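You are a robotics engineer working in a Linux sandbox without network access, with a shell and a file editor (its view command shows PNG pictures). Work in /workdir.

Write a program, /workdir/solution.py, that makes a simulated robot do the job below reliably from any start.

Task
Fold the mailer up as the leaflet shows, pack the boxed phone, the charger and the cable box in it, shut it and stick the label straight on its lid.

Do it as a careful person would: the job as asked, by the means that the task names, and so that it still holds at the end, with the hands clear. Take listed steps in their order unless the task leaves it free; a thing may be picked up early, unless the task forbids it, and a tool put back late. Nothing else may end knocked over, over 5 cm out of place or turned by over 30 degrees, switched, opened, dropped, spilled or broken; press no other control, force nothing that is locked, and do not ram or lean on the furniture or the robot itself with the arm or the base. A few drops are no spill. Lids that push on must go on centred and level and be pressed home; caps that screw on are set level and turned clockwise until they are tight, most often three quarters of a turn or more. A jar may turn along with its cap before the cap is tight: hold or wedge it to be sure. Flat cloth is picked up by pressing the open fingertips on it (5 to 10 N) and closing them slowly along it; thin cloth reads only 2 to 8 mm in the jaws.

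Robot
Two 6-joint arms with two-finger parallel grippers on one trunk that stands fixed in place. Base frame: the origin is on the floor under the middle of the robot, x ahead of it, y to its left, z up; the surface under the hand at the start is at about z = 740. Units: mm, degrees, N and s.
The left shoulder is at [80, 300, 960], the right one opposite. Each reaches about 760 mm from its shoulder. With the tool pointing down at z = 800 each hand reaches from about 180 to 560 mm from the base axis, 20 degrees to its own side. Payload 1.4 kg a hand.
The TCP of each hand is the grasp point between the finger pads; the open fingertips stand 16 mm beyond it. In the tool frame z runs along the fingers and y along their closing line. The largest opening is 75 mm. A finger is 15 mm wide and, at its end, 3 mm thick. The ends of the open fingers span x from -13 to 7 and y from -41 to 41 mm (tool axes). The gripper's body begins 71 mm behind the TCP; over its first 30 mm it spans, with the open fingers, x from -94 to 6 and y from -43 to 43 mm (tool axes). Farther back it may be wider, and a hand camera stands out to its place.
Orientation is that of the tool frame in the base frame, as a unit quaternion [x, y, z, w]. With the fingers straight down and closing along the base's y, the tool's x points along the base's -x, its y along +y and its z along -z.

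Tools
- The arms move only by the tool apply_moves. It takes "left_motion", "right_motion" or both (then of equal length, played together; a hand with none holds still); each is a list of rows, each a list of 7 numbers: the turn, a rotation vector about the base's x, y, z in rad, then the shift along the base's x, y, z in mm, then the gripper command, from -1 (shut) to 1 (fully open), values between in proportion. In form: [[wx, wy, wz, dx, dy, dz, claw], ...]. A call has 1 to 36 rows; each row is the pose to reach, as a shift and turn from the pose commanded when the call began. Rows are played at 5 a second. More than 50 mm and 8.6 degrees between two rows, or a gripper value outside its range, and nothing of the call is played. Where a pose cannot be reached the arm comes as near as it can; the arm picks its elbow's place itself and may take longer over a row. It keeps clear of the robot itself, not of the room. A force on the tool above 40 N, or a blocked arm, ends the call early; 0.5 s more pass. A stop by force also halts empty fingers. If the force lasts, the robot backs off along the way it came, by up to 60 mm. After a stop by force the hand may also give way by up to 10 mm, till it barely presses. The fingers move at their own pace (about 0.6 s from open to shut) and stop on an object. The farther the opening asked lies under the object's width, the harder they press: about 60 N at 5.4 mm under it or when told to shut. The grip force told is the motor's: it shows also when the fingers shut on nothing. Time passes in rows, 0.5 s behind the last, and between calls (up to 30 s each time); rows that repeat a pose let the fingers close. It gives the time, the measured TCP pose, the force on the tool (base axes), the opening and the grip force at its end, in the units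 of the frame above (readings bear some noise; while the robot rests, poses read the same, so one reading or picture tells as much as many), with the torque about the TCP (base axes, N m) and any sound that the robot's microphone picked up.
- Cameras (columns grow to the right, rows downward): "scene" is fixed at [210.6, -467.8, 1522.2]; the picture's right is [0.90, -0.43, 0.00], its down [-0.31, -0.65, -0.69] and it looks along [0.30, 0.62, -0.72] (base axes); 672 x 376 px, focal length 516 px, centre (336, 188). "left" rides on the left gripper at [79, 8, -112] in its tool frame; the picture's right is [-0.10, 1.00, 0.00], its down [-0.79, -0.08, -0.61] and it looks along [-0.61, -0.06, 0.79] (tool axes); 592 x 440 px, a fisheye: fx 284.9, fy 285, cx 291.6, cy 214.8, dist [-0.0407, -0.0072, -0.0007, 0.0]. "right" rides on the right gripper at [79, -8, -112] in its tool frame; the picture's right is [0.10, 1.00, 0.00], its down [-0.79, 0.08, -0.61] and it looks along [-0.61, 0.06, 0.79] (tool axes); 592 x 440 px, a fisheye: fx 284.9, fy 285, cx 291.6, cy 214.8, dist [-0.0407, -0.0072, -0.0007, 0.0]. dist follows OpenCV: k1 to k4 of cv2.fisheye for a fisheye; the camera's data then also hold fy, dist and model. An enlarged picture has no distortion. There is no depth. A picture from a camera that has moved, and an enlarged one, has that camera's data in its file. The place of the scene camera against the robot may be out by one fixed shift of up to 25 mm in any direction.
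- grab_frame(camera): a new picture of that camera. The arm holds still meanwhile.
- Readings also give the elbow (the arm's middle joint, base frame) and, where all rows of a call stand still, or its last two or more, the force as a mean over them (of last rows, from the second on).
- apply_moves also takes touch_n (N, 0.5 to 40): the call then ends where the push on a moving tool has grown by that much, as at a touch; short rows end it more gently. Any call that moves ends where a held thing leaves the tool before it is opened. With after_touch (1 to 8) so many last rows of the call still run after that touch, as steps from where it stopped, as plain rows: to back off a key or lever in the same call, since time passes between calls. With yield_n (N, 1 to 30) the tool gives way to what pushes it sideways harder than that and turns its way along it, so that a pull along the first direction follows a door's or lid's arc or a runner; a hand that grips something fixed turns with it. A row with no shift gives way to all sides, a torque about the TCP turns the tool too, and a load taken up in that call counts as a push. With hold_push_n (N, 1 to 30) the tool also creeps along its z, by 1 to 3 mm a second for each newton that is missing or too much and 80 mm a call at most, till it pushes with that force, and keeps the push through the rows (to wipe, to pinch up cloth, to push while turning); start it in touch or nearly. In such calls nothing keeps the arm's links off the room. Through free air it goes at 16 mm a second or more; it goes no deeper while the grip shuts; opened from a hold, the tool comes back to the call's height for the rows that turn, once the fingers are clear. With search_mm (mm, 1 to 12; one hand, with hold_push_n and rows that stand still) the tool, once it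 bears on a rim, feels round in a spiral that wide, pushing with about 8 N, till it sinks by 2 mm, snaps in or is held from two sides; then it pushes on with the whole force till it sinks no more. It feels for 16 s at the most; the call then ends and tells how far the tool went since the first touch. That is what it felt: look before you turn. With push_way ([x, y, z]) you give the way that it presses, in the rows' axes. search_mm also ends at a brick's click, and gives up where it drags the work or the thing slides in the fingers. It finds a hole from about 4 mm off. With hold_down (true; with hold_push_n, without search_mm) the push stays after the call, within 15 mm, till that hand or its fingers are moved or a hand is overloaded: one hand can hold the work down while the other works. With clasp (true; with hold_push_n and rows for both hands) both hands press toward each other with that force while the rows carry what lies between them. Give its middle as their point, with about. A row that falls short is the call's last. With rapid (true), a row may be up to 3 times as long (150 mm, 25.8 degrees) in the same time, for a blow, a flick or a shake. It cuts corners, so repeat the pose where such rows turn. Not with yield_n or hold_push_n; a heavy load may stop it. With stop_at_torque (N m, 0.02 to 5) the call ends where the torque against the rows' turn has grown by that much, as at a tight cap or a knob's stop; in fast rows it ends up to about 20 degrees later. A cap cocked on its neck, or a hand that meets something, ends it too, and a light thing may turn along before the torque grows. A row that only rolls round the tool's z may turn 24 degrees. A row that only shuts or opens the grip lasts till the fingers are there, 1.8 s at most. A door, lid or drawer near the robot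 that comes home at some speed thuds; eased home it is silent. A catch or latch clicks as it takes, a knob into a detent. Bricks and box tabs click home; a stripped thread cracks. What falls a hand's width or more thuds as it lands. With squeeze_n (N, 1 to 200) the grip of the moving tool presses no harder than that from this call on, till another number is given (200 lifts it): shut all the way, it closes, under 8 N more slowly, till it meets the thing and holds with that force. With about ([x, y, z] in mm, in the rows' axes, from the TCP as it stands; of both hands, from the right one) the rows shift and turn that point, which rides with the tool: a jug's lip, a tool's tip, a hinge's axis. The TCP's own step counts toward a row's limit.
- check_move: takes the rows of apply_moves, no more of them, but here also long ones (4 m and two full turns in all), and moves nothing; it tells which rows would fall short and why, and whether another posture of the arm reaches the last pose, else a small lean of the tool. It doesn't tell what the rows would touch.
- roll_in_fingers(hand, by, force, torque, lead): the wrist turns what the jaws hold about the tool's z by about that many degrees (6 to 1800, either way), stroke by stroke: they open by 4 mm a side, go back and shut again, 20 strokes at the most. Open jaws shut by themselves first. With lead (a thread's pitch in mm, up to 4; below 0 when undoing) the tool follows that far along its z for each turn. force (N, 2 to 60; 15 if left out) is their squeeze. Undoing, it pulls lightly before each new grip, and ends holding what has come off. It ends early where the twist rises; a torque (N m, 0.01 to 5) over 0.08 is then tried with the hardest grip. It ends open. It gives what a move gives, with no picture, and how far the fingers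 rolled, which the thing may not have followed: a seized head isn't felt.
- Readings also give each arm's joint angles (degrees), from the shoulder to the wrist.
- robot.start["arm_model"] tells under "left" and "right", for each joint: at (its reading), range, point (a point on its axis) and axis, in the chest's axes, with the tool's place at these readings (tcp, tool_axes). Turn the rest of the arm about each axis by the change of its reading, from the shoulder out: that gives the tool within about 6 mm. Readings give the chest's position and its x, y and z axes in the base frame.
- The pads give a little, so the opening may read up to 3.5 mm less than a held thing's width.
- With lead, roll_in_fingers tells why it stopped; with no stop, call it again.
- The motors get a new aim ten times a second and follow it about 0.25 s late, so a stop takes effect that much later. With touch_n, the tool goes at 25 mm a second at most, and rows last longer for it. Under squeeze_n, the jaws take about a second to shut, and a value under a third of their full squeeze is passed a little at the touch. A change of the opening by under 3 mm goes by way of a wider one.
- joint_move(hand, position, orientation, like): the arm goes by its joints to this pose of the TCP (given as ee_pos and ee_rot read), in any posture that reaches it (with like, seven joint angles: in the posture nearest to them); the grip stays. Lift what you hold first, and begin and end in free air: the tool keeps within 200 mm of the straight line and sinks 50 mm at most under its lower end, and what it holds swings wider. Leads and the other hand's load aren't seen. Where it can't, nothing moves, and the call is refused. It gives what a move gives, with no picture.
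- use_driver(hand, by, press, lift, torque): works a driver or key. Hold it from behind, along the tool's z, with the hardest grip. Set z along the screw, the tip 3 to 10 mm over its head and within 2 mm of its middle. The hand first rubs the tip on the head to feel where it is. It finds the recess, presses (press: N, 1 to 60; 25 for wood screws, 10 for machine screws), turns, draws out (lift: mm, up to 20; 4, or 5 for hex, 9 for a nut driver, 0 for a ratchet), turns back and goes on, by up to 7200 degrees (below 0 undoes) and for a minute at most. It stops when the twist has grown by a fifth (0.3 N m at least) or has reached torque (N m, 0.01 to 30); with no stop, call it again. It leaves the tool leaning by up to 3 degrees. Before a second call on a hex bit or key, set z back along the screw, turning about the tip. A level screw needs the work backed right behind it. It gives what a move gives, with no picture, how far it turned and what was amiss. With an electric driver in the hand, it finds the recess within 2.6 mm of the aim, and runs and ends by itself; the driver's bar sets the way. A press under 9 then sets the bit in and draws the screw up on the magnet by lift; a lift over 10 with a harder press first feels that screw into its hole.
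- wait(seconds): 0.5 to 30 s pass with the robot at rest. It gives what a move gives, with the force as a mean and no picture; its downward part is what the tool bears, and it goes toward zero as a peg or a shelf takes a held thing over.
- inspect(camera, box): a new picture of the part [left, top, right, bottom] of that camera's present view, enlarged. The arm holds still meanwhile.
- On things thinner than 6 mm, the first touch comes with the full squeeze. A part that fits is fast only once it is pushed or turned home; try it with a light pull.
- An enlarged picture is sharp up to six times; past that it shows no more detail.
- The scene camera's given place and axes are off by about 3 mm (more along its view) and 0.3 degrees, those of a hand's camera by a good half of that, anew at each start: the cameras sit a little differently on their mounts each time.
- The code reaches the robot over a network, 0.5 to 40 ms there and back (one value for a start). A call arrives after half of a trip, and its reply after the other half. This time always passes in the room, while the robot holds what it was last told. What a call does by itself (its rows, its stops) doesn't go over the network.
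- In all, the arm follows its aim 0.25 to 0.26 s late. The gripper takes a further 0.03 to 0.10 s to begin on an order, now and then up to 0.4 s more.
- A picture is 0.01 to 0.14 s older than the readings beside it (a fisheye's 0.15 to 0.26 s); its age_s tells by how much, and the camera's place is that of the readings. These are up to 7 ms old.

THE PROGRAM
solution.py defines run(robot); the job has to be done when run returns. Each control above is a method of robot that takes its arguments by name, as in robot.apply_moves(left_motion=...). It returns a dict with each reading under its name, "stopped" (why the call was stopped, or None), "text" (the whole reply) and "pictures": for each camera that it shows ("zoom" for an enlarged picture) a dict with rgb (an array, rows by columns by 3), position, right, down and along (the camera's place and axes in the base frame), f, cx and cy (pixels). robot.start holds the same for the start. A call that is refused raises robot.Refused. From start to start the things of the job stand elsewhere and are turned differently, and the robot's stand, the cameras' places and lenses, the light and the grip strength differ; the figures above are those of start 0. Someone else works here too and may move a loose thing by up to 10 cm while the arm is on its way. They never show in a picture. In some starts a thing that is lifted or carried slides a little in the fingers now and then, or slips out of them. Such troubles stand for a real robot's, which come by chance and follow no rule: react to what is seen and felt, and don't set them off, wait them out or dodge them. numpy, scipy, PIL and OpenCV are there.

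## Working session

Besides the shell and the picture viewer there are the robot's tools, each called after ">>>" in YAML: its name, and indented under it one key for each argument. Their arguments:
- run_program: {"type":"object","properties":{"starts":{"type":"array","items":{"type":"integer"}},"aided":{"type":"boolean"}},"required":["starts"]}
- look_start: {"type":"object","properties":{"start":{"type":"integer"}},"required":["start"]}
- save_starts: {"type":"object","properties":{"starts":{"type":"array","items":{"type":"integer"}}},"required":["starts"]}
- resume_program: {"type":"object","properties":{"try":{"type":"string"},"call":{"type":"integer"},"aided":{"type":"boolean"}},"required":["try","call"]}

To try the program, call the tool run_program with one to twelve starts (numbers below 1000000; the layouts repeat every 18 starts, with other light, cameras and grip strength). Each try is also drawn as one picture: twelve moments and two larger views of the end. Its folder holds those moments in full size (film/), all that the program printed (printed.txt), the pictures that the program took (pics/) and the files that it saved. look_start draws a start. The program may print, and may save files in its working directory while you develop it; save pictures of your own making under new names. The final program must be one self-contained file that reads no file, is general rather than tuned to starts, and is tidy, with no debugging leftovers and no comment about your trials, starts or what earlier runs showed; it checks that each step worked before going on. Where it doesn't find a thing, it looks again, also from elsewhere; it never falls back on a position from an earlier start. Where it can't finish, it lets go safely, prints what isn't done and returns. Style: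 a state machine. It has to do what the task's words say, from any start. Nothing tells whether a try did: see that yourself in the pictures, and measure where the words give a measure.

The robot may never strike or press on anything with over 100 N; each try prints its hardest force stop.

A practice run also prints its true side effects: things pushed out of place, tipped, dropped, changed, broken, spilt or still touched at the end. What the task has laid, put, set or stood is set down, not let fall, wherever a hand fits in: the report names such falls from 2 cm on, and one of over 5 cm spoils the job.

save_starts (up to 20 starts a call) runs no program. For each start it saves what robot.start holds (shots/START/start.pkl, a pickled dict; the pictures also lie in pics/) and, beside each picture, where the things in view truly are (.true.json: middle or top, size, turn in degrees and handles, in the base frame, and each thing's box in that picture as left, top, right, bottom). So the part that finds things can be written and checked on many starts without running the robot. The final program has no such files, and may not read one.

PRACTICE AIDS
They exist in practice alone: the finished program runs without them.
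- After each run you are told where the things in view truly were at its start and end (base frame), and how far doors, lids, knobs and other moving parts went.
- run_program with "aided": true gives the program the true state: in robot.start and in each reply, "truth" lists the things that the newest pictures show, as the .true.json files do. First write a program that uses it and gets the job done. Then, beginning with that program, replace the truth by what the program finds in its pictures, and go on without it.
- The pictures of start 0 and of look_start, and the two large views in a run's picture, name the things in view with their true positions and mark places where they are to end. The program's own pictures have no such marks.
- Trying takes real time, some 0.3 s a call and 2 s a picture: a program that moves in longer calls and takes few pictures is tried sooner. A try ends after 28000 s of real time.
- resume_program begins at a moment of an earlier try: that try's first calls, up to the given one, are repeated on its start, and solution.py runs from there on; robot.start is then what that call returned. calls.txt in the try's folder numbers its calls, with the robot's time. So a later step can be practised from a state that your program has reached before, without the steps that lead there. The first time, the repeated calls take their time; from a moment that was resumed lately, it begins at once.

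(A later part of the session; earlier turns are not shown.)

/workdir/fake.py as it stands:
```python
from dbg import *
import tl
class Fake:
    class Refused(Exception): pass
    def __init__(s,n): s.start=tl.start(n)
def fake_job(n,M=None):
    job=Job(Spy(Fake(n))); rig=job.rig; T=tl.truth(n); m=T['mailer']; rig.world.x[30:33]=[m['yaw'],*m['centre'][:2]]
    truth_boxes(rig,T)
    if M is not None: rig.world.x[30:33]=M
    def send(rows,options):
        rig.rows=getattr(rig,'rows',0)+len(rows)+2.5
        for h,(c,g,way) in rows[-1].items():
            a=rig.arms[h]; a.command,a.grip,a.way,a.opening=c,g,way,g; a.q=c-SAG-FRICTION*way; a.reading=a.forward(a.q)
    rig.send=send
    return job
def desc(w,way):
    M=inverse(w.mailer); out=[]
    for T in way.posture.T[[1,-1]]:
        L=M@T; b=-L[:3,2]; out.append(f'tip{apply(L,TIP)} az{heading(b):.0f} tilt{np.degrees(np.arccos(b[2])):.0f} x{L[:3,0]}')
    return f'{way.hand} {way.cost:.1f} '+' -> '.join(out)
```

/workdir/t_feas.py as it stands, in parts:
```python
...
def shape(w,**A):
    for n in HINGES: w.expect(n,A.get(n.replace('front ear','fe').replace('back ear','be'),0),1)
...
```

```bash
cd /workdir && head -c 1500 runs/087_start8/printed.txt; ls runs/087_start8/ | head -50; cat src/d_world.py
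```

```text
  track 374 FAILED 166/408 d[-0 -3 2] feR:61!90 topR:96!78 innerR:91!101 innerL:92!99 topL:89!80
pack phone: the mailer is not where or as it should be
pack phone: feR=90 front=87 outerR=90 topR=78 innerR=101 feL=90 innerL=99 topL=80 outerL=90 beR=90 beL=90 back=86 lid=-17 flap=11 m-92,377,32 d[-0 -3 3] feR:61!90 topR:95!78 innerR:95!101 innerL:92!99 topL:88!80 CK380 t749 c5
pack phone: feR=90 front=87 outerR=90 topR=78 innerR=101 feL=90 innerL=99 topL=80 outerL=90 beR=90 beL=90 back=86 lid=-17 flap=11 m-92,377,32 d[-0 -3 3] feR:61!90 topR:95!78 innerR:95!101 innerL:92!99 topL:88!80 CK383 t756 c6
pack charger: feR=90 front=87 outerR=90 topR=78 innerR=101 feL=90 innerL=99 topL=80 outerL=90 beR=90 beL=90 back=86 lid=-17 flap=11 m-92,377,32 d[-0 -3 3] feR:62!90 topR:93!78 innerL:92!99 topL:90!80 CK402 t788 c7
pack charger: feR=90 front=87 outerR=90 topR=78 innerR=101 feL=90 innerL=99 topL=80 outerL=90 beR=90 beL=90 back=86 lid=-17 flap=11 m-92,377,32 d[-0 -3 3] feR:62!90 topR:93!78 innerL:92!99 topL:90!80 CK405 t794 c7
pack cable box: feR=90 front=87 outerR=90 topR=78 innerR=101 feL=90 innerL=99 topL=80 outerL=90 beR=90 beL=90 back=86 lid=-17 flap=11 m-93,377,32 d[1 -3 2] feR:62!90 topR:92!78 innerL:92!99 topL:89!80 CK428 t836 c10
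pack cable box: feR=90 front=87 outerR=90 topR=78 innerR=101 feL=90 innerL=99 topL=80 outerL=90 beR=90 beL=90 back=86 lid=-17 flap=11 m-93,377,32 d[1 -3 2] feR:62!90 topR:92!78 innerL:92!99 topL:89!80 CK431 t841 c10
fold_wing L: feR=90 front=87 outerR=calls.txt
film
film.png
log.txt
pics
printed.txt
solution.py
tr_0374.pkl
tr_0379.pkl
tr_0394.pkl
tr_0420.pkl
tr_0435.pkl
tr_0440.pkl
tr_0459.pkl
tr_0463.pkl
tr_0468.pkl
tr_0473.pkl
tr_0476.pkl
tr_0481.pkl
tr_0501.pkl

# ---------------------------------------------------------------- what the pictures tell

class View:
    """A picture with the maps that edges are looked for in."""

    def __init__(self, camera, pic, hands, balls, q=None, way=None):
        self.camera, self.raw, self.q, self.way = camera, pic, q, way
        self.hands, self.balls = hands, balls
        self.rest = np.zeros(6)
        self.colour = cv2.GaussianBlur(pic["rgb"].astype(np.float32), (0, 0), 0.7)
        r, g, b = self.colour.transpose(2, 0, 1)
        total = r + g + b + 25
        hue = (g - b) / np.maximum(r - b, 4)
        card = (np.clip(((r - b) / total - 0.03) / 0.05, 0, 1) * np.clip((hue - 0.4) / 0.08, 0, 1)
                * np.clip((0.95 - hue) / 0.1, 0, 1) * np.clip((total - 110) / 40, 0, 1))
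        warmth = (r - b) / 110 / np.sqrt(np.maximum(cv2.blur(total, (9, 9)), 100) / 400)
        self.maps = np.dstack([np.sqrt(total / 400), warmth, card, self.unmasked()]).astype(np.float32)

    def unmasked(self):
        pic = self.raw
        mask = np.zeros(pic["rgb"].shape[:2], np.uint8)
        for T, opening in self.hands:
            for hull in gripper_hulls(opening):
                P = apply(T, hull)
                P = np.concatenate([p + (P - p) * f for p in P for f in (0.25, 0.5, 1)])
                P = P[(P - pic["position"]) @ pic["along"] > 5]
                if len(P) > 3:
                    cv2.fillConvexPoly(mask, cv2.convexHull(np.clip(project(P, pic), -3000, 3000).astype(np.int32)), 1)
        for centre, radius in self.balls:
            sight = unit(centre - pic["position"])
            across = unit(cross(sight, pic["down"]))
            P = centre + radius * np.array([across * c + cross(sight, across) * s for c, s, _ in map(polar, range(0, 360, 30))])
            if sight @ pic["along"] > 0.3:
                cv2.fillConvexPoly(mask, cv2.convexHull(np.clip(project(P, pic), -3000, 3000).astype(np.int32)), 1)
        free = 1 - cv2.dilate(mask, np.ones((7, 7), np.uint8))
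        free[:2] = free[-2:] = free[:, :2] = free[:, -2:] = 0
        if "dist" in pic:
            y, x = np.mgrid[:free.shape[0], :free.shape[1]]
            free[np.hypot(x - pic["cx"], y - pic["cy"]) > 0.98 * pic["f"]] = 0
        return free

    def sample(self, px):
        grid = px.astype(np.float32).reshape(-1, px.shape[-2], 2)
        return cv2.remap(self.maps, grid[..., 0], grid[..., 1], cv2.INTER_LINEAR).reshape(*px.shape[:-1], 4)

    def tip_mark(self, T):
        """How far, in the frame T of its shut gripper, the camera sits from its given place, by the fingertip's outline."""
        depth = np.arange(2, 22, 1.5)
        sides = [np.column_stack([np.full(len(depth), 6.5), s * (1.7 + 0.155 * depth), 16 - depth]) for s in (1, -1)]
        end = np.array([(6.5, y, 14.4) for y in (-0.6, -0.3, 0, 0.3, 0.6)])
        outward = np.concatenate([np.tile((0, s, 0), (len(depth), 1)) for s in (1, -1)] + [np.tile((0.5, 0, 0.9), (5, 1))])
        camera = apply(inverse(T), self.raw["position"])
        up = unit(cross(vec(0, 1, 0), TIP - camera))
        shifts = np.array([(0, y, 0) + up * h for y in np.arange(-4, 4.1, 0.2) for h in np.arange(-4, 4.1, 0.25)])
        colours = []
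        for s in (1, -1):
            P = np.concatenate([*sides, end]) + 0.8 * s * outward - shifts[:, None]
            px = project(apply(T, P.reshape(-1, 3)), self.raw).astype(np.float32).reshape(len(shifts), -1, 2)
            colours.append(cv2.remap(self.colour, px[..., 0], px[..., 1], cv2.INTER_LINEAR))
        body = project(apply(T, [(6.5, y, -14) for y in (-3, 3)]), self.raw).astype(int)
        grey = self.colour[body[:, 1], body[:, 0]].mean(0)
        contrast = np.linalg.norm(colours[0] - grey, axis=-1) - np.linalg.norm(colours[1] - grey, axis=-1)
        score = contrast[:, :-5].mean(1) + 0.5 * contrast[:, -5:].mean(1)
        return shifts[np.argmax(score)] if contrast[np.argmax(score), -5:].mean() > 30 else None

    def edge_strength(self, pic, Q, X, kind, reach):
        """Across each edge point: offsets in pixels, the strength of an edge there, usable or not, pixels per mm."""
        p = project(Q, pic)
        n = 2 * (project(Q + 0.5 * X, pic) - p)
        scale = np.linalg.norm(n, axis=1) + 1e-9
        t = np.arange(-reach - 4, reach + 4.01, 0.5)
        m = self.sample(p[:, None] + (n / scale[:, None])[:, None] * t[None, :, None])
        count = len(t) - 16

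        def at(d, channel):
            return m[:, 8 + d:8 + d + count, channel]
        light, warm, beyond = at(-2, 0) - at(2, 0), at(-2, 1) - at(2, 1), at(8, 2)
        free = np.minimum(np.minimum(at(-6, 3), at(6, 3)), at(0, 3)) > 0.99
        outline = (np.maximum(warm, 0) + 0.5 * np.maximum(light, 0) + 0.3 * np.maximum(-light, 0) * (1 - beyond)) * (1 - 0.6 * beyond)
        strength = np.where(kind[:, None] == AGAINST_ROOM, outline, 1.5 * np.hypot(light, 0.5 * warm))
        return t[8:8 + count], strength * (0.1 + 0.9 * at(-6, 2)) * free, free[:, count // 2], scale


class World:
    """Kalman filter over the arms' joint offsets (a lasting part and one that changes with the posture),
    the scene camera's mount, the mailer's place and its hinge angles."""

    OFFSET = {"left": slice(0, 6), "right": slice(12, 18)}
    LOCAL = {"left": slice(6, 12), "right": slice(18, 24)}
    SCENE = slice(24, 30)
    MAILER = slice(30, 34)                                  # yaw, x, y, height of the table
    HINGE = {name: 34 + k for k, name in enumerate(HINGES)}
    SIZE = 34 + len(HINGES)
    LOCAL_SIGMA = vec(0.15, 0.17, 0.22, 0.4, 0.4, 0.4)
    HAND_SCATTER = vec(0.1, 0.1, 0.1, 0.3, 0.3, 0.3)        # of a hand's camera about its calibrated pose

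    def __init__(self, arms):
        self.arms, self.shapes = arms, {}
        self.x = np.zeros(self.SIZE)
        self.x[33] = 740.0
        self.tip_marks = {hand: [] for hand in HANDS}       # shifts of a hand's camera on its mount, one a picture
        arm = [0.8, 0.8, 1.2, 2.5, 2.5, 2.5, *self.LOCAL_SIGMA]
        self.P = np.diag(vec(*arm, *arm, 0.3, 0.3, 0.3, 14, 14, 14, 5, 20, 20, 1, *[0.05] * len(HINGES)) ** 2)

    @property
    def table(self):
        return self.x[33]

    @property
    def place(self):
        return self.x[30:33].copy()

    @property
    def mailer(self):
        return standing(self.place, self.table + HALF_CARD)

    @property
    def angles(self):
        return {name: self.x[k] for name, k in self.HINGE.items()}

    def frames(self, place=None, **changed):
        """The panels' poses, if need be at another place or with other hinge angles."""
        key = self.x.tobytes(), place, tuple(sorted(changed.items()))
        if key not in self.shapes:
            if len(self.shapes) > 300:
                self.shapes.clear()
            self.shapes[key] = panel_frames(standing(place or self.place, self.table + HALF_CARD), {**self.angles, **changed})
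        return self.shapes[key]

    def footing(self, p, boxes):
        """The height of what a good at p lies on: the table, the mailer's floor or the phone."""
        height = self.table + 2 * HALF_CARD * (np.abs(apply(inverse(self.mailer), p)[:2]) < (90, 57)).all()
        if "phone" in boxes and (np.abs(apply(inverse(boxes["phone"][0]), p)) < boxes["phone"][1])[:2].all():
            height += 2 * boxes["phone"][1][2]
        return height

    def reset(self, k, value, sigma):
        self.x[k] = value
        self.P[k, :] = self.P[:, k] = 0
        self.P[k, k] = sigma ** 2

    def expect(self, name, angle, sigma):
        self.reset(self.HINGE[name], angle, sigma)

    def loosen(self, turn_sigma, shift_sigma):
        """The mailer may have moved by about this much."""
        self.P[[30, 31, 32], [30, 31, 32]] += vec(turn_sigma, shift_sigma, shift_sigma) ** 2

    def offset(self, hand):
        return self.x[self.OFFSET[hand]] + self.x[self.LOCAL[hand]]

    def drift(self, hand, degrees):
        """An arm's joints have moved so far: what was known of its local offsets fades."""
        local, kept = self.LOCAL[hand], np.exp(-degrees / 70 - 0.03)
        self.x[local] *= kept
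        self.P[local, :] *= kept
        self.P[:, local] *= kept
        self.P[local, local] += np.diag((1 - kept ** 2) * self.LOCAL_SIGMA ** 2)

    def true_joints(self, hand, q, way):
        return q + self.offset(hand) - LASH * way

    def tool(self, hand):
        arm = self.arms[hand]
        return self.correction(hand, arm.q, arm.way) @ arm.reading

    def correction(self, hand, q, way):
        arm = self.arms[hand]
        return arm.forward(self.true_joints(hand, q, way)) @ inverse(arm.forward(q))

    def placed(self, view):
        """The picture with its camera's best known place, the point it turns about, and how the state moves it."""
        J = np.zeros((6, self.SIZE))
        if view.camera == "scene":
            J[:, self.SCENE] = np.eye(6)
            return moved(view.raw, twist(self.x[self.SCENE], view.raw["position"])), view.raw["position"], J
        arm, q = self.arms[view.camera], self.true_joints(view.camera, view.q, view.way)
        T = arm.forward(q)
        mount = np.median(self.tip_marks[view.camera] or [np.zeros(3)], 0)
        J[:, self.OFFSET[view.camera]] = J[:, self.LOCAL[view.camera]] = arm.jacobian(q, T[:3, 3])
        return moved(view.raw, twist(view.rest, T[:3, 3]) @ T @ pose(mount) @ inverse(arm.forward(view.q))), T[:3, 3], J

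    def pic(self, view):
        return self.placed(view)[0]

    def support(self, views, frames, panels=None, reach=1.5):
        """How well the pictures show the edges of these panels: above 0 for each point with an edge, below without."""
        total = 0.0
        for view in views:
            pic = self.pic(view)
            _, Q, X, kind = visible_edges(frames, pic["position"], panels)
            if len(Q):
                _, strength, free, _ = view.edge_strength(pic, Q, X, kind, reach)
                full = np.where(kind == AGAINST_ROOM, 0.3, 0.15)
                total += ((np.minimum(strength.max(1) / full, 1) - 0.35) * np.where(kind == AGAINST_ROOM, 1, 0.6) * free).sum()
        return total

    def scan(self, views, ranges):
        """Set hinges, parents first, to the angles within their ranges that the pictures support best.
        In doubt, they stay as expected."""
        best = [(0.0, {})]
        for name, (low, high) in ranges.items():
            expected, carried = np.clip(self.angles[name], low, high), PANELS[name]["carries"]
            later = [k for other in ranges if NAMES.index(other) in carried[1:] for k in PANELS[other]["carries"]]
            panels, grown = np.setdiff1d(carried, later), []
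            for (score, shape), angle in itertools.product(best, [expected, *np.arange(low, high + 0.1, 3.0)]):
                shape = {**shape, name: angle}
                grown.append((score + self.support(views, self.frames(**shape), panels, 2.0) - 3 * ramp(abs(angle - expected), 0, 25), shape))
            best = sorted(grown, key=lambda item: -item[0])[:9 if later else 1]
        for name, angle in best[0][1].items():
            self.expect(name, angle, 5)

    def aim(self, view, span):
        """Turn a picture's camera by up to span degrees so that the mailer's outline comes to lie on the card's."""
        pic, centre, _ = self.placed(view)
        _, Q, X, kind = visible_edges(self.frames(), pic["position"])
        Q, X = Q[kind == AGAINST_ROOM][::2], X[kind == AGAINST_ROOM][::2]
        if len(Q) < 10:
            return
        for step, extent in ((1.0, span), (0.4, 1.0)):
            pic = self.pic(view)
            grid = np.arange(-extent, extent + 0.01, step)
            tried = np.array([pic["right"] * a + pic["down"] * b + pic["along"] * c
                              for a in grid for b in grid for c in (-extent / 2, 0, extent / 2)])
            width = np.linalg.norm(Q - pic["position"], axis=1)[:, None] * np.radians(step) * 1.2
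            turns = Rotation.from_rotvec(-np.radians(tried)).as_matrix()
            P = np.einsum("kij,nj->kni", turns, np.concatenate([Q - X * width, Q + X * width]) - centre) + centre
            m = view.sample(project(P.reshape(-1, 3), pic).reshape(len(tried), -1, 2))
            within, beyond = m[:, :len(Q)], m[:, len(Q):]
            score = ((within[..., 2] - beyond[..., 2]) * within[..., 3] * beyond[..., 3]).sum(1)
            view.rest[:3] += tried[np.argmax(score - 0.02 * len(Q) * (np.linalg.norm(tried, axis=1) / span) ** 2)]

    def edge_equations(self, views, reach):
        """For each usable edge point: how the unknowns move it, its offset from the edge found, its weight, its panel."""
        frames, parts = self.frames(), []
        for i, view in enumerate(views):
            pic, centre, by_state = self.placed(view)
            panel, Q, X, kind = visible_edges(frames, pic["position"])
            if not len(Q):
                continue
            t, strength, free, scale = view.edge_strength(pic, Q, X, kind, reach)
            peak = np.zeros(strength.shape, bool)
            peak[:, 1:-1] = (strength[:, 1:-1] >= strength[:, :-2]) & (strength[:, 1:-1] > strength[:, 2:])
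            score = np.minimum(strength, 0.5) * peak * np.exp(-0.72 * (t / reach) ** 2)
            rows, j = np.arange(len(Q)), np.clip(score.argmax(1), 1, len(t) - 2)
            before, at, after = strength[rows, j - 1], strength[rows, j], strength[rows, j + 1]
            offset = t[j] + 0.25 * np.clip((before - after) / np.minimum(before - 2 * at + after, -1e-6), -1, 1)
            weight = np.clip((score[rows, j] > 0) * (at - 0.03) / 0.15, 0, 1) * np.where(kind == AGAINST_ROOM, 1, 0.35)
            G = X * scale[:, None]
            by_camera = -np.hstack([np.radians(cross(Q - centre, G)), G])
            J = np.zeros((len(Q), self.SIZE + 6 * len(views)))
            J[:, :self.SIZE] = by_camera @ by_state
            J[:, self.SIZE + 6 * i:self.SIZE + 6 * i + 6] = by_camera
            J[:, self.MAILER] = np.column_stack([np.radians(cross(Q - frames["base"][:3, 3], G)[:, 2]), G])
            for name, k in self.HINGE.items():
                carried, F = np.isin(panel, PANELS[name]["carries"]), frames[name]
                swing = cross(F[:3, :3] @ PANELS[name]["axis"], Q[carried] - apply(F, PANELS[name]["hinge"]))
                J[carried, k] = np.radians((swing * G[carried]).sum(1))
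            parts.append((J[free], offset[free], weight[free], panel[free]))
        return [np.concatenate(part) for part in zip(*parts)]

    def fit(self, views, reaches=(8, 5, 3, 2, 2), scatter=1.0):
        """Update the state from the mailer's edges in the views. Returns the edge points found and looked for, by panel."""
        sigma = np.concatenate([self.HAND_SCATTER * (scatter if v.camera != "scene" else 1e-3) for v in views])
        size = self.SIZE + len(sigma)
        prior = np.zeros((size, size))
        prior[:self.SIZE, :self.SIZE] = np.linalg.inv(self.P)
        prior[self.SIZE:, self.SIZE:] = np.diag(sigma ** -2.0)
        mean = np.concatenate([self.x, np.zeros(len(sigma))])
        found = sought = np.zeros(len(NAMES), int)
        A = prior
        for reach in reaches:
            equations = self.edge_equations(views, reach)
            if not equations:
                break
            J, offset, weight, panel = equations
            x = np.concatenate([self.x] + [v.rest for v in views])
            step = np.zeros(size)
            for width in (0.7 * reach, 0.4 * reach, 0.3 * reach, max(0.6, 0.2 * reach)):
                W = weight / (1 + ((offset - J @ step) / width) ** 2) / (1.2 + 0.3 * width) ** 2
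                A = J.T @ (J * W[:, None]) + prior
                step = np.linalg.solve(A, J.T @ (W * offset) - prior @ (x - mean))
            x += step
            self.x = x[:self.SIZE]
            for view, rest in zip(views, x[self.SIZE:].reshape(-1, 6)):
                view.rest = rest
            good = (weight > 0.05) & (np.abs(offset - J @ step) < 1.3)
            found, sought = np.bincount(panel[good], minlength=len(NAMES)), np.bincount(panel, minlength=len(NAMES))
        self.P = np.linalg.inv(A)[:self.SIZE, :self.SIZE]
        self.P = (self.P + self.P.T) / 2
        return found, sought
```

View /workdir/runs/087_start8/film.png

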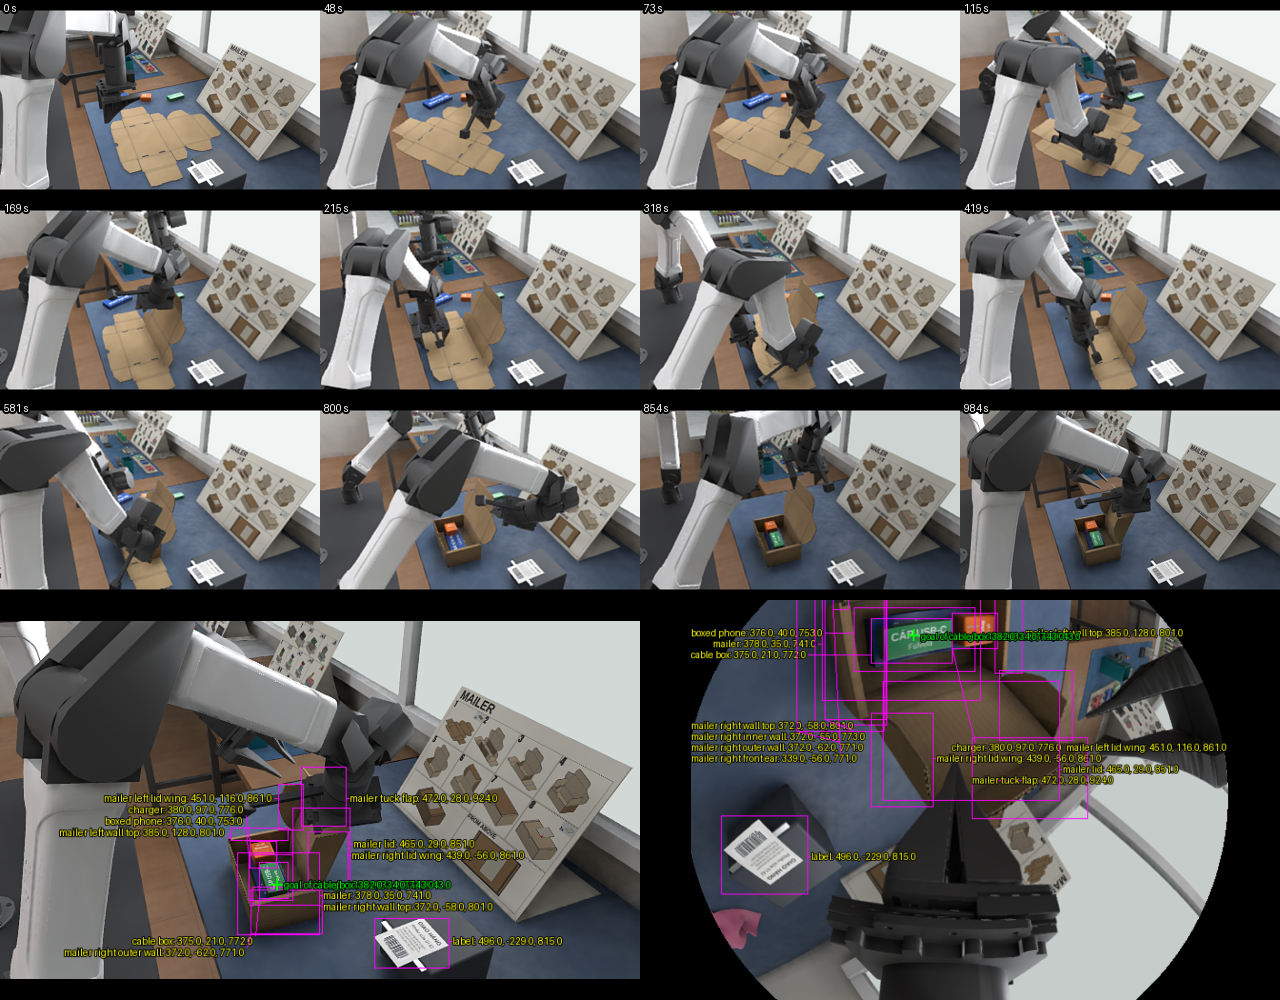

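```bash
cd /workdir && export OMP_NUM_THREADS=1; cat tt.py te.py; python tt.py 087_start8 374; cp tmp.png a.png; python tt.py 087_start8 468; cp tmp.png b.png; python tt.py 087_start8 501; cp tmp.png c.png; python -c "
import cv2,numpy as np
ims=[cv2.imread(f) for f in ('a.png','b.png','c.png')]
print([i.shape for i in ims])
W=max(i.shape[1] for i in ims)
im=np.vstack([np.pad(i,((0,0),(0,W-i.shape[1]),(0,0))) for i in ims]); s=1400/im.shape[1]
cv2.imwrite('tmp.png',cv2.resize(im,None,fx=s,fy=s,interpolation=cv2.INTER_AREA))"
```

```text
"""replay recorded tracks: python tt.py RUN_startN call [draw]"""
from fake import *
import sys
def load(run,n):
    rec=pickle.load(open(f'runs/{run}/tr_{n:04d}.pkl','rb')); f=Fake(0); f.start={**f.start,'arm_model':rec['model']}
    job=Job(Spy(f)); w=job.world; w.x,w.P,w.tip_marks=rec['x'].copy(),rec['P'].copy(),rec['marks']
    return job,[unpack_view(d) for d in rec['views']],rec
def off(w,rec):
    m=rec['m']; return f'd[{wrap(w.x[30]-m[3]):.0f} {w.x[31]-m[0]:.0f} {w.x[32]-m[1]:.0f}] '+' '.join(f"{k}:{w.angles[k]:.0f}!{v}" for k,v in rec['true'].items() if abs(v-w.angles[k])>5)
def picture(w,views,scale=1):
    ims=[draw(w.pic(v),w.frames(),scale) for v in views]; h=max(i.shape[0] for i in ims)
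    cv2.imwrite('tmp.png',np.hstack([np.pad(i,((0,h-i.shape[0]),(0,0),(0,0))) for i in ims]))
if __name__=='__main__':
    job,views,rec=load(sys.argv[1],int(sys.argv[2])); w=job.world; fit=w.fit
    def f(*a,**k):
        r=fit(*a,**k); print(r[0].sum(),r[1].sum(),off(w,rec)); picture(w,views); return r
    w.fit=f; print(short(rec['true']),rec['m'],rec['ranges'],rec['moved'])
    try: job.eyes.track(views,rec['moved'],**rec['ranges'])
    except Trouble as e: print(e)
"""replay all recorded tracks (with ranges, or all) of runs: python te.py 086 [all]"""
from tt import *
import traceback
def one(f):
    run,n=f.split('/')[1],int(f[-8:-4]); job,views,rec=load(run,n); w=job.world; t=time.process_time()
    if not rec['ranges'] and len(sys.argv)<3: return
    res=[]; fit=w.fit
    def g(*a,**k): r=fit(*a,**k); res.append(r); return r
    w.fit=g; ok=''
    try: job.eyes.track(views,rec['moved'],**rec['ranges'])
    except Trouble: ok='FAILED'
    bad=' '.join(f"{k.replace('front ear','fe').replace('back ear','be')}:{w.angles[k]:.0f}!{v}" for k,v in rec['true'].items() if abs(v-w.angles[k])>6 and (k in rec['ranges'] or ok))
    share=res[-1][0].sum()/res[-1][1].sum()
    return (f'{run[:3]}_{run[9:]}:{n} {ok}{share:.2f} {bad}' if bad or ok else ''),time.process_time()-t,share
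if __name__=='__main__':
    from multiprocessing import Pool
    out=[o for o in Pool(2).map(one,sorted(f for r in sys.argv[1].split(',') for f in glob.glob(f'runs/{r}*/tr_*.pkl'))) if o]
    print('\n'.join(o[0] for o in out if o[0])); print(len(out),'tracks, cpu',np.mean([o[1] for o in out]).round(1),'share',np.mean([o[2] for o in out]).round(3))
feR=90 front=87 outerR=90 topR=78 innerR=101 feL=90 innerL=99 topL=80 outerL=90 beR=90 beL=90 back=86 lid=-17 flap=11 [377, 32, 741, -92, 0] {} (1, 3)
154 384 d[-0 -3 2] front earR:60!90 topR:97!78 innerR:92!101 innerL:92!99 topL:89!80
152 385 d[-0 -3 2] front earR:60!90 topR:97!78 innerR:92!101 innerL:92!99 topL:89!80
37 421 d[-38 35 -28] front earR:60!90 topR:96!78 innerR:91!101 innerL:92!99 topL:89!80
167 411 d[-180 -4 2] front earR:61!90 topR:96!78 innerR:91!101 innerL:92!99 topL:88!80
the mailer is not where or as it should be
feR=90 front=87 outerR=90 topR=78 innerR=101 feL=90 innerL=99 topL=80 outerL=90 beR=90 beL=90 back=86 wingL=87 lid=-17 flap=23 [378, 33, 741, -92, 0] {} (1, 3)
228 423 d[0 -1 1] front earR:68!90 topR:89!78 front earL:85!90 innerL:92!99 topL:89!80 back earL:85!90 flap:18!23
212 427 d[0 -0 2] front earR:68!90 topR:90!78 front earL:85!90 innerL:92!99 topL:89!80 back earL:85!90 flap:18!23
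75 499 d[21 49 130] front earR:69!90 topR:89!78 front earL:85!90 innerL:92!99 topL:89!80 back earL:85!90 flap:15!23
73 437 d[40 73 148] front earR:69!90 topR:89!78 front earL:85!90 innerL:92!99 topL:89!80 back earL:85!90 flap:16!23
the mailer is not where or as it should be
feR=90 front=87 outerR=90 topR=78 innerR=101 feL=90 innerL=99 topL=80 outerL=90 beR=90 beL=90 back=86 wingL=86 lid=-17 wingR=86 flap=60 [378, 35, 741, -94, 0] {'lid': (-33, 45), 'flap': (0, 75), 'wingR': (0, 105)} [ 3. 10.]
463 859 d[0 -3 2] front earR:69!90 topR:87!78 front earL:84!90 innerL:92!99 topL:89!80 back earL:84!90
463 859 d[0 -3 2] front earR:69!90 topR:87!78 front earL:84!90 innerL:92!99 topL:89!80 back earL:84!90
463 859 d[0 -3 2] front earR:69!90 topR:87!78 front earL:84!90 innerL:92!99 topL:89!80 back earL:84!90
the mailer is not where or as it should be
[(440, 1264, 3), (440, 592, 3), (440, 1264, 3)]
```

View /workdir/tmp.png

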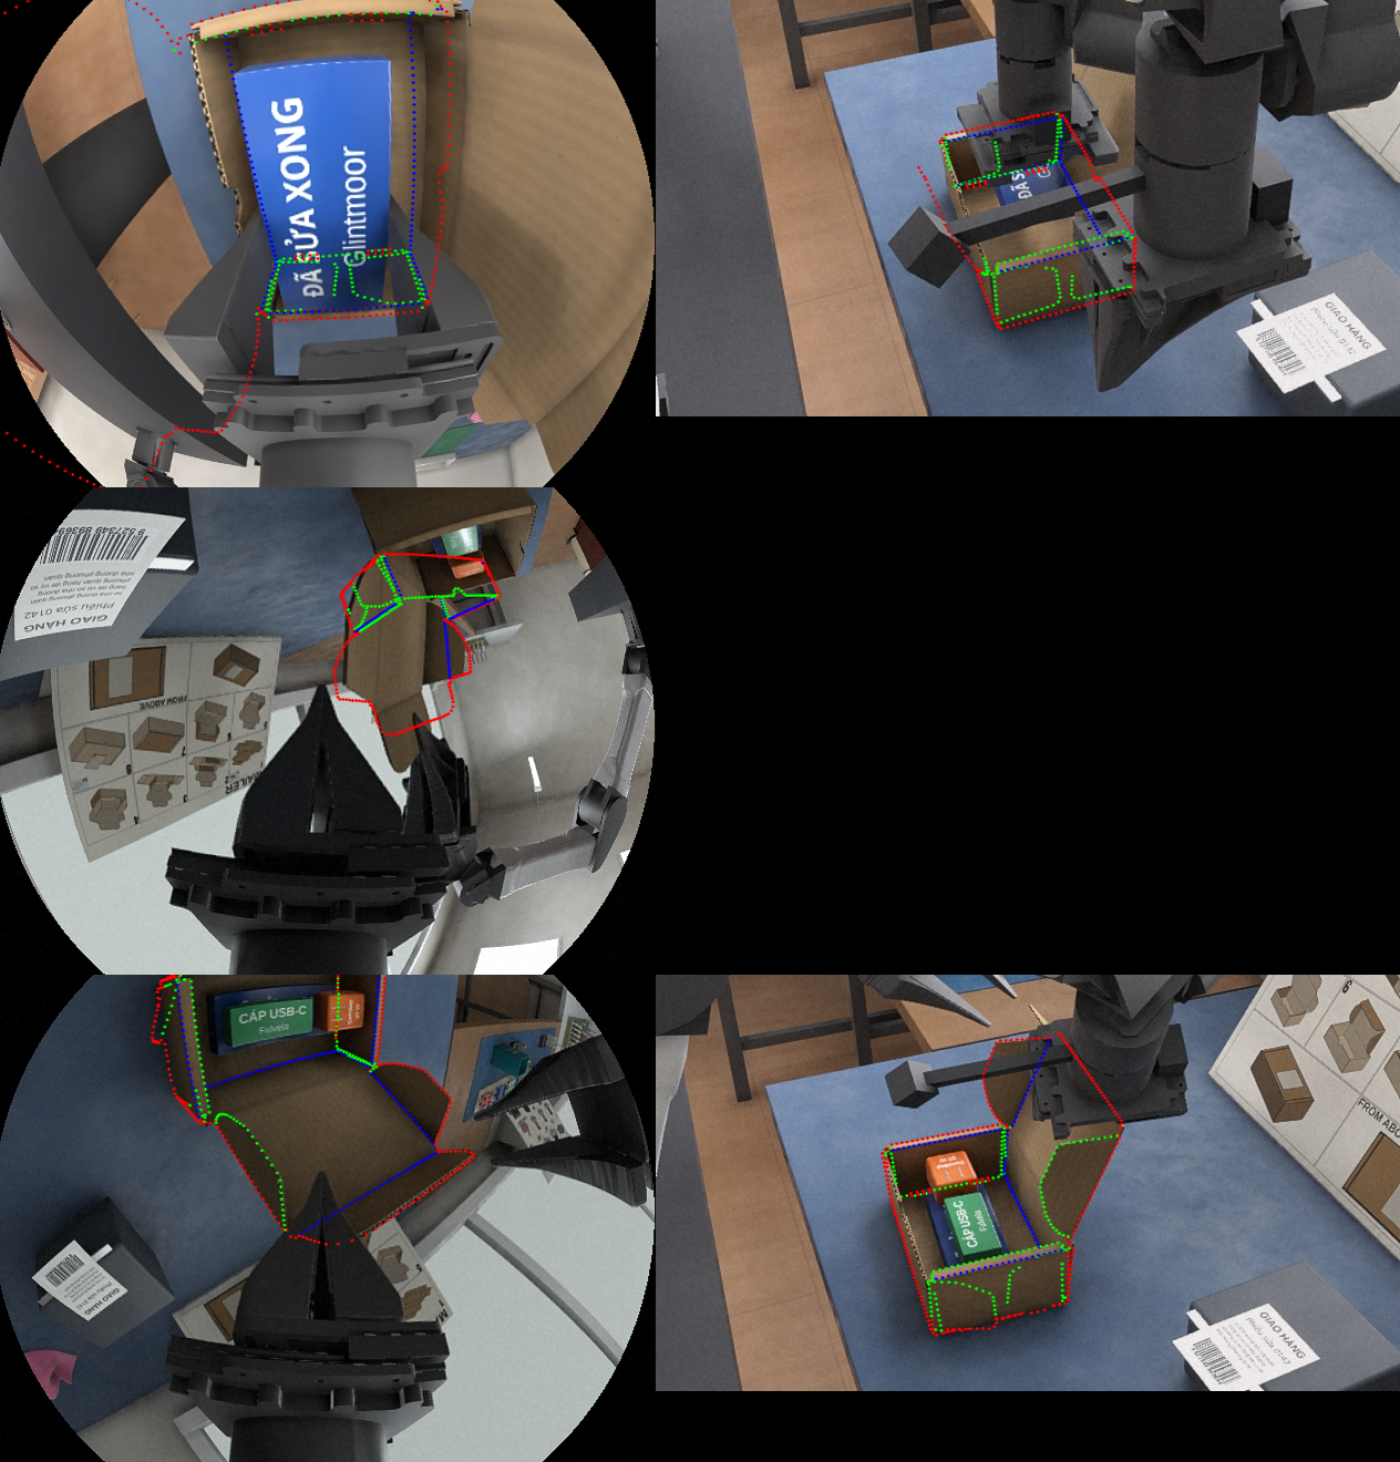

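```bash
cd /workdir && export OMP_NUM_THREADS=1 && grep -n "def visible_edges" -A42 src/a_geom.py && grep -n "def box_distance" -A6 src/*.py && grep -n "\.fit(" src/*.py
```

```text
271:def visible_edges(frames, eye, panels=None):
272-    """Edge points seen from eye: their panel, place, way out across the line of sight, and kind."""
273-    pick = np.ones(len(EDGE_AT), bool) if panels is None else np.isin(EDGE_PANEL, panels)
274-    panel, across = EDGE_PANEL[pick], EDGE_ACROSS[pick]
275-    M = np.array([frames[name] for name in NAMES])
276-    R = M[panel, :3, :3]
277-    P = np.einsum("nij,nj->ni", R, EDGE_AT[pick]) + M[panel, :3, 3]
278-    out, normal = np.einsum("nij,nj->ni", R, EDGE_OUT[pick]), R[:, :, 2]
279-    distance = np.linalg.norm(eye - P, axis=1)
280-    sight = (eye - P) / distance[:, None]
281-    X = cross(cross(normal, out), sight)
282-    X *= (np.sign((X * out).sum(1)) / (np.linalg.norm(X, axis=1) + 1e-9))[:, None]
283-    normal2 = M[np.maximum(across, 0), :3, 2]
284-    facing, facing2, bend = (normal * sight).sum(1), (normal2 * sight).sum(1), (normal * normal2).sum(1)
285-    rim = (across >= 0) & (facing * facing2 < 0)
286-    fold = (across >= 0) & ~rim
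287-    mitre = np.where(facing > 0, np.maximum(1 + bend, 0.5), np.sqrt(2 + 2 * bend + 1e-6))
288-    lift = np.where(fold[:, None], (normal + normal2) / mitre[:, None], normal) * np.sign(facing)[:, None]
289-    Q = P + HALF_CARD * np.where(rim[:, None], X, lift)
290-    Q += X * (0.23 * (across < 0) * np.maximum((out * sight).sum(1), 0))[:, None]
291-    both = np.abs([facing, facing2])
292-    keep = (np.where(rim, both.max(0), np.where(fold, both.min(0), both[0])) > 0.12) & ~(fold & (bend > 0.8))
293-    panel, across, Q, X, fold, distance = (a[keep] for a in (panel, across, Q, X, fold, distance))
294-    count = len(Q)
295-    meets = cast(frames, eye, np.concatenate([Q + 2 * X, Q - X])).reshape(len(NAMES), 2, count)
296-    meets[panel, :, np.arange(count)] = np.inf
297-    meets[np.where(across >= 0, across, panel), :, np.arange(count)] = np.inf
298-    seen = ~((meets - 1) * distance < -4).any((0, 1))
299-    kind = np.where(fold, CREASE, np.where(np.isfinite(meets[:, 0]).any(0) & (across != SLOT), AGAINST_CARD, AGAINST_ROOM))
300-    return panel[seen], Q[seen], X[seen], kind[seen]
301-
302-
303-def gripper_hulls(opening):
304-    """Convex pieces of a gripper, in its tool frame."""
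305-    hulls = []
306-    for s in (1, -1):
307-        def section(z, x0, thick):
308-            return [(x, s * (opening / 2 + y), z) for x in (x0, 7) for y in (0, thick)]
309-        hulls += [section(16, -5, 2) + section(-9, -28, 5.5), section(-9, -28, 5.5) + section(-40, -57, 18),
310-                  section(-40, -57, 18) + section(-57, -94, 26) + section(-71, -94, 26)]
311-    hulls.append([(x, y, z) for x in (-94, 7) for y in (-46, 46) for z in (-66, -101)])
312-    hulls.append([(x, y, z) for x in (-75, -13) for y in (-31, 31) for z in (-101, -200)])
313-    return [np.array(h, float) for h in hulls]
src/c_room.py:22:def box_distance(P, centre, half):
src/c_room.py-23-    d = np.abs(P - centre) - half
src/c_room.py-24-    return np.sqrt((np.maximum(d, 0) ** 2).sum(-1)) + np.minimum(d.max(-1), 0)
src/c_room.py-25-
src/c_room.py-26-
src/c_room.py-27-def gripper_distance(P, opening):
src/c_room.py-28-    """Distance of points, given in the tool frame, from the gripper; below 0 within it."""
src/f_eyes.py:130:        world.fit(by_hand, (12, 8, 5, 3, 2, 2))
src/f_eyes.py:133:        found, sought = world.fit([scene])
src/f_eyes.py:149:            self.world.fit(views)
src/f_eyes.py:250:            found, sought = world.fit(views)
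```

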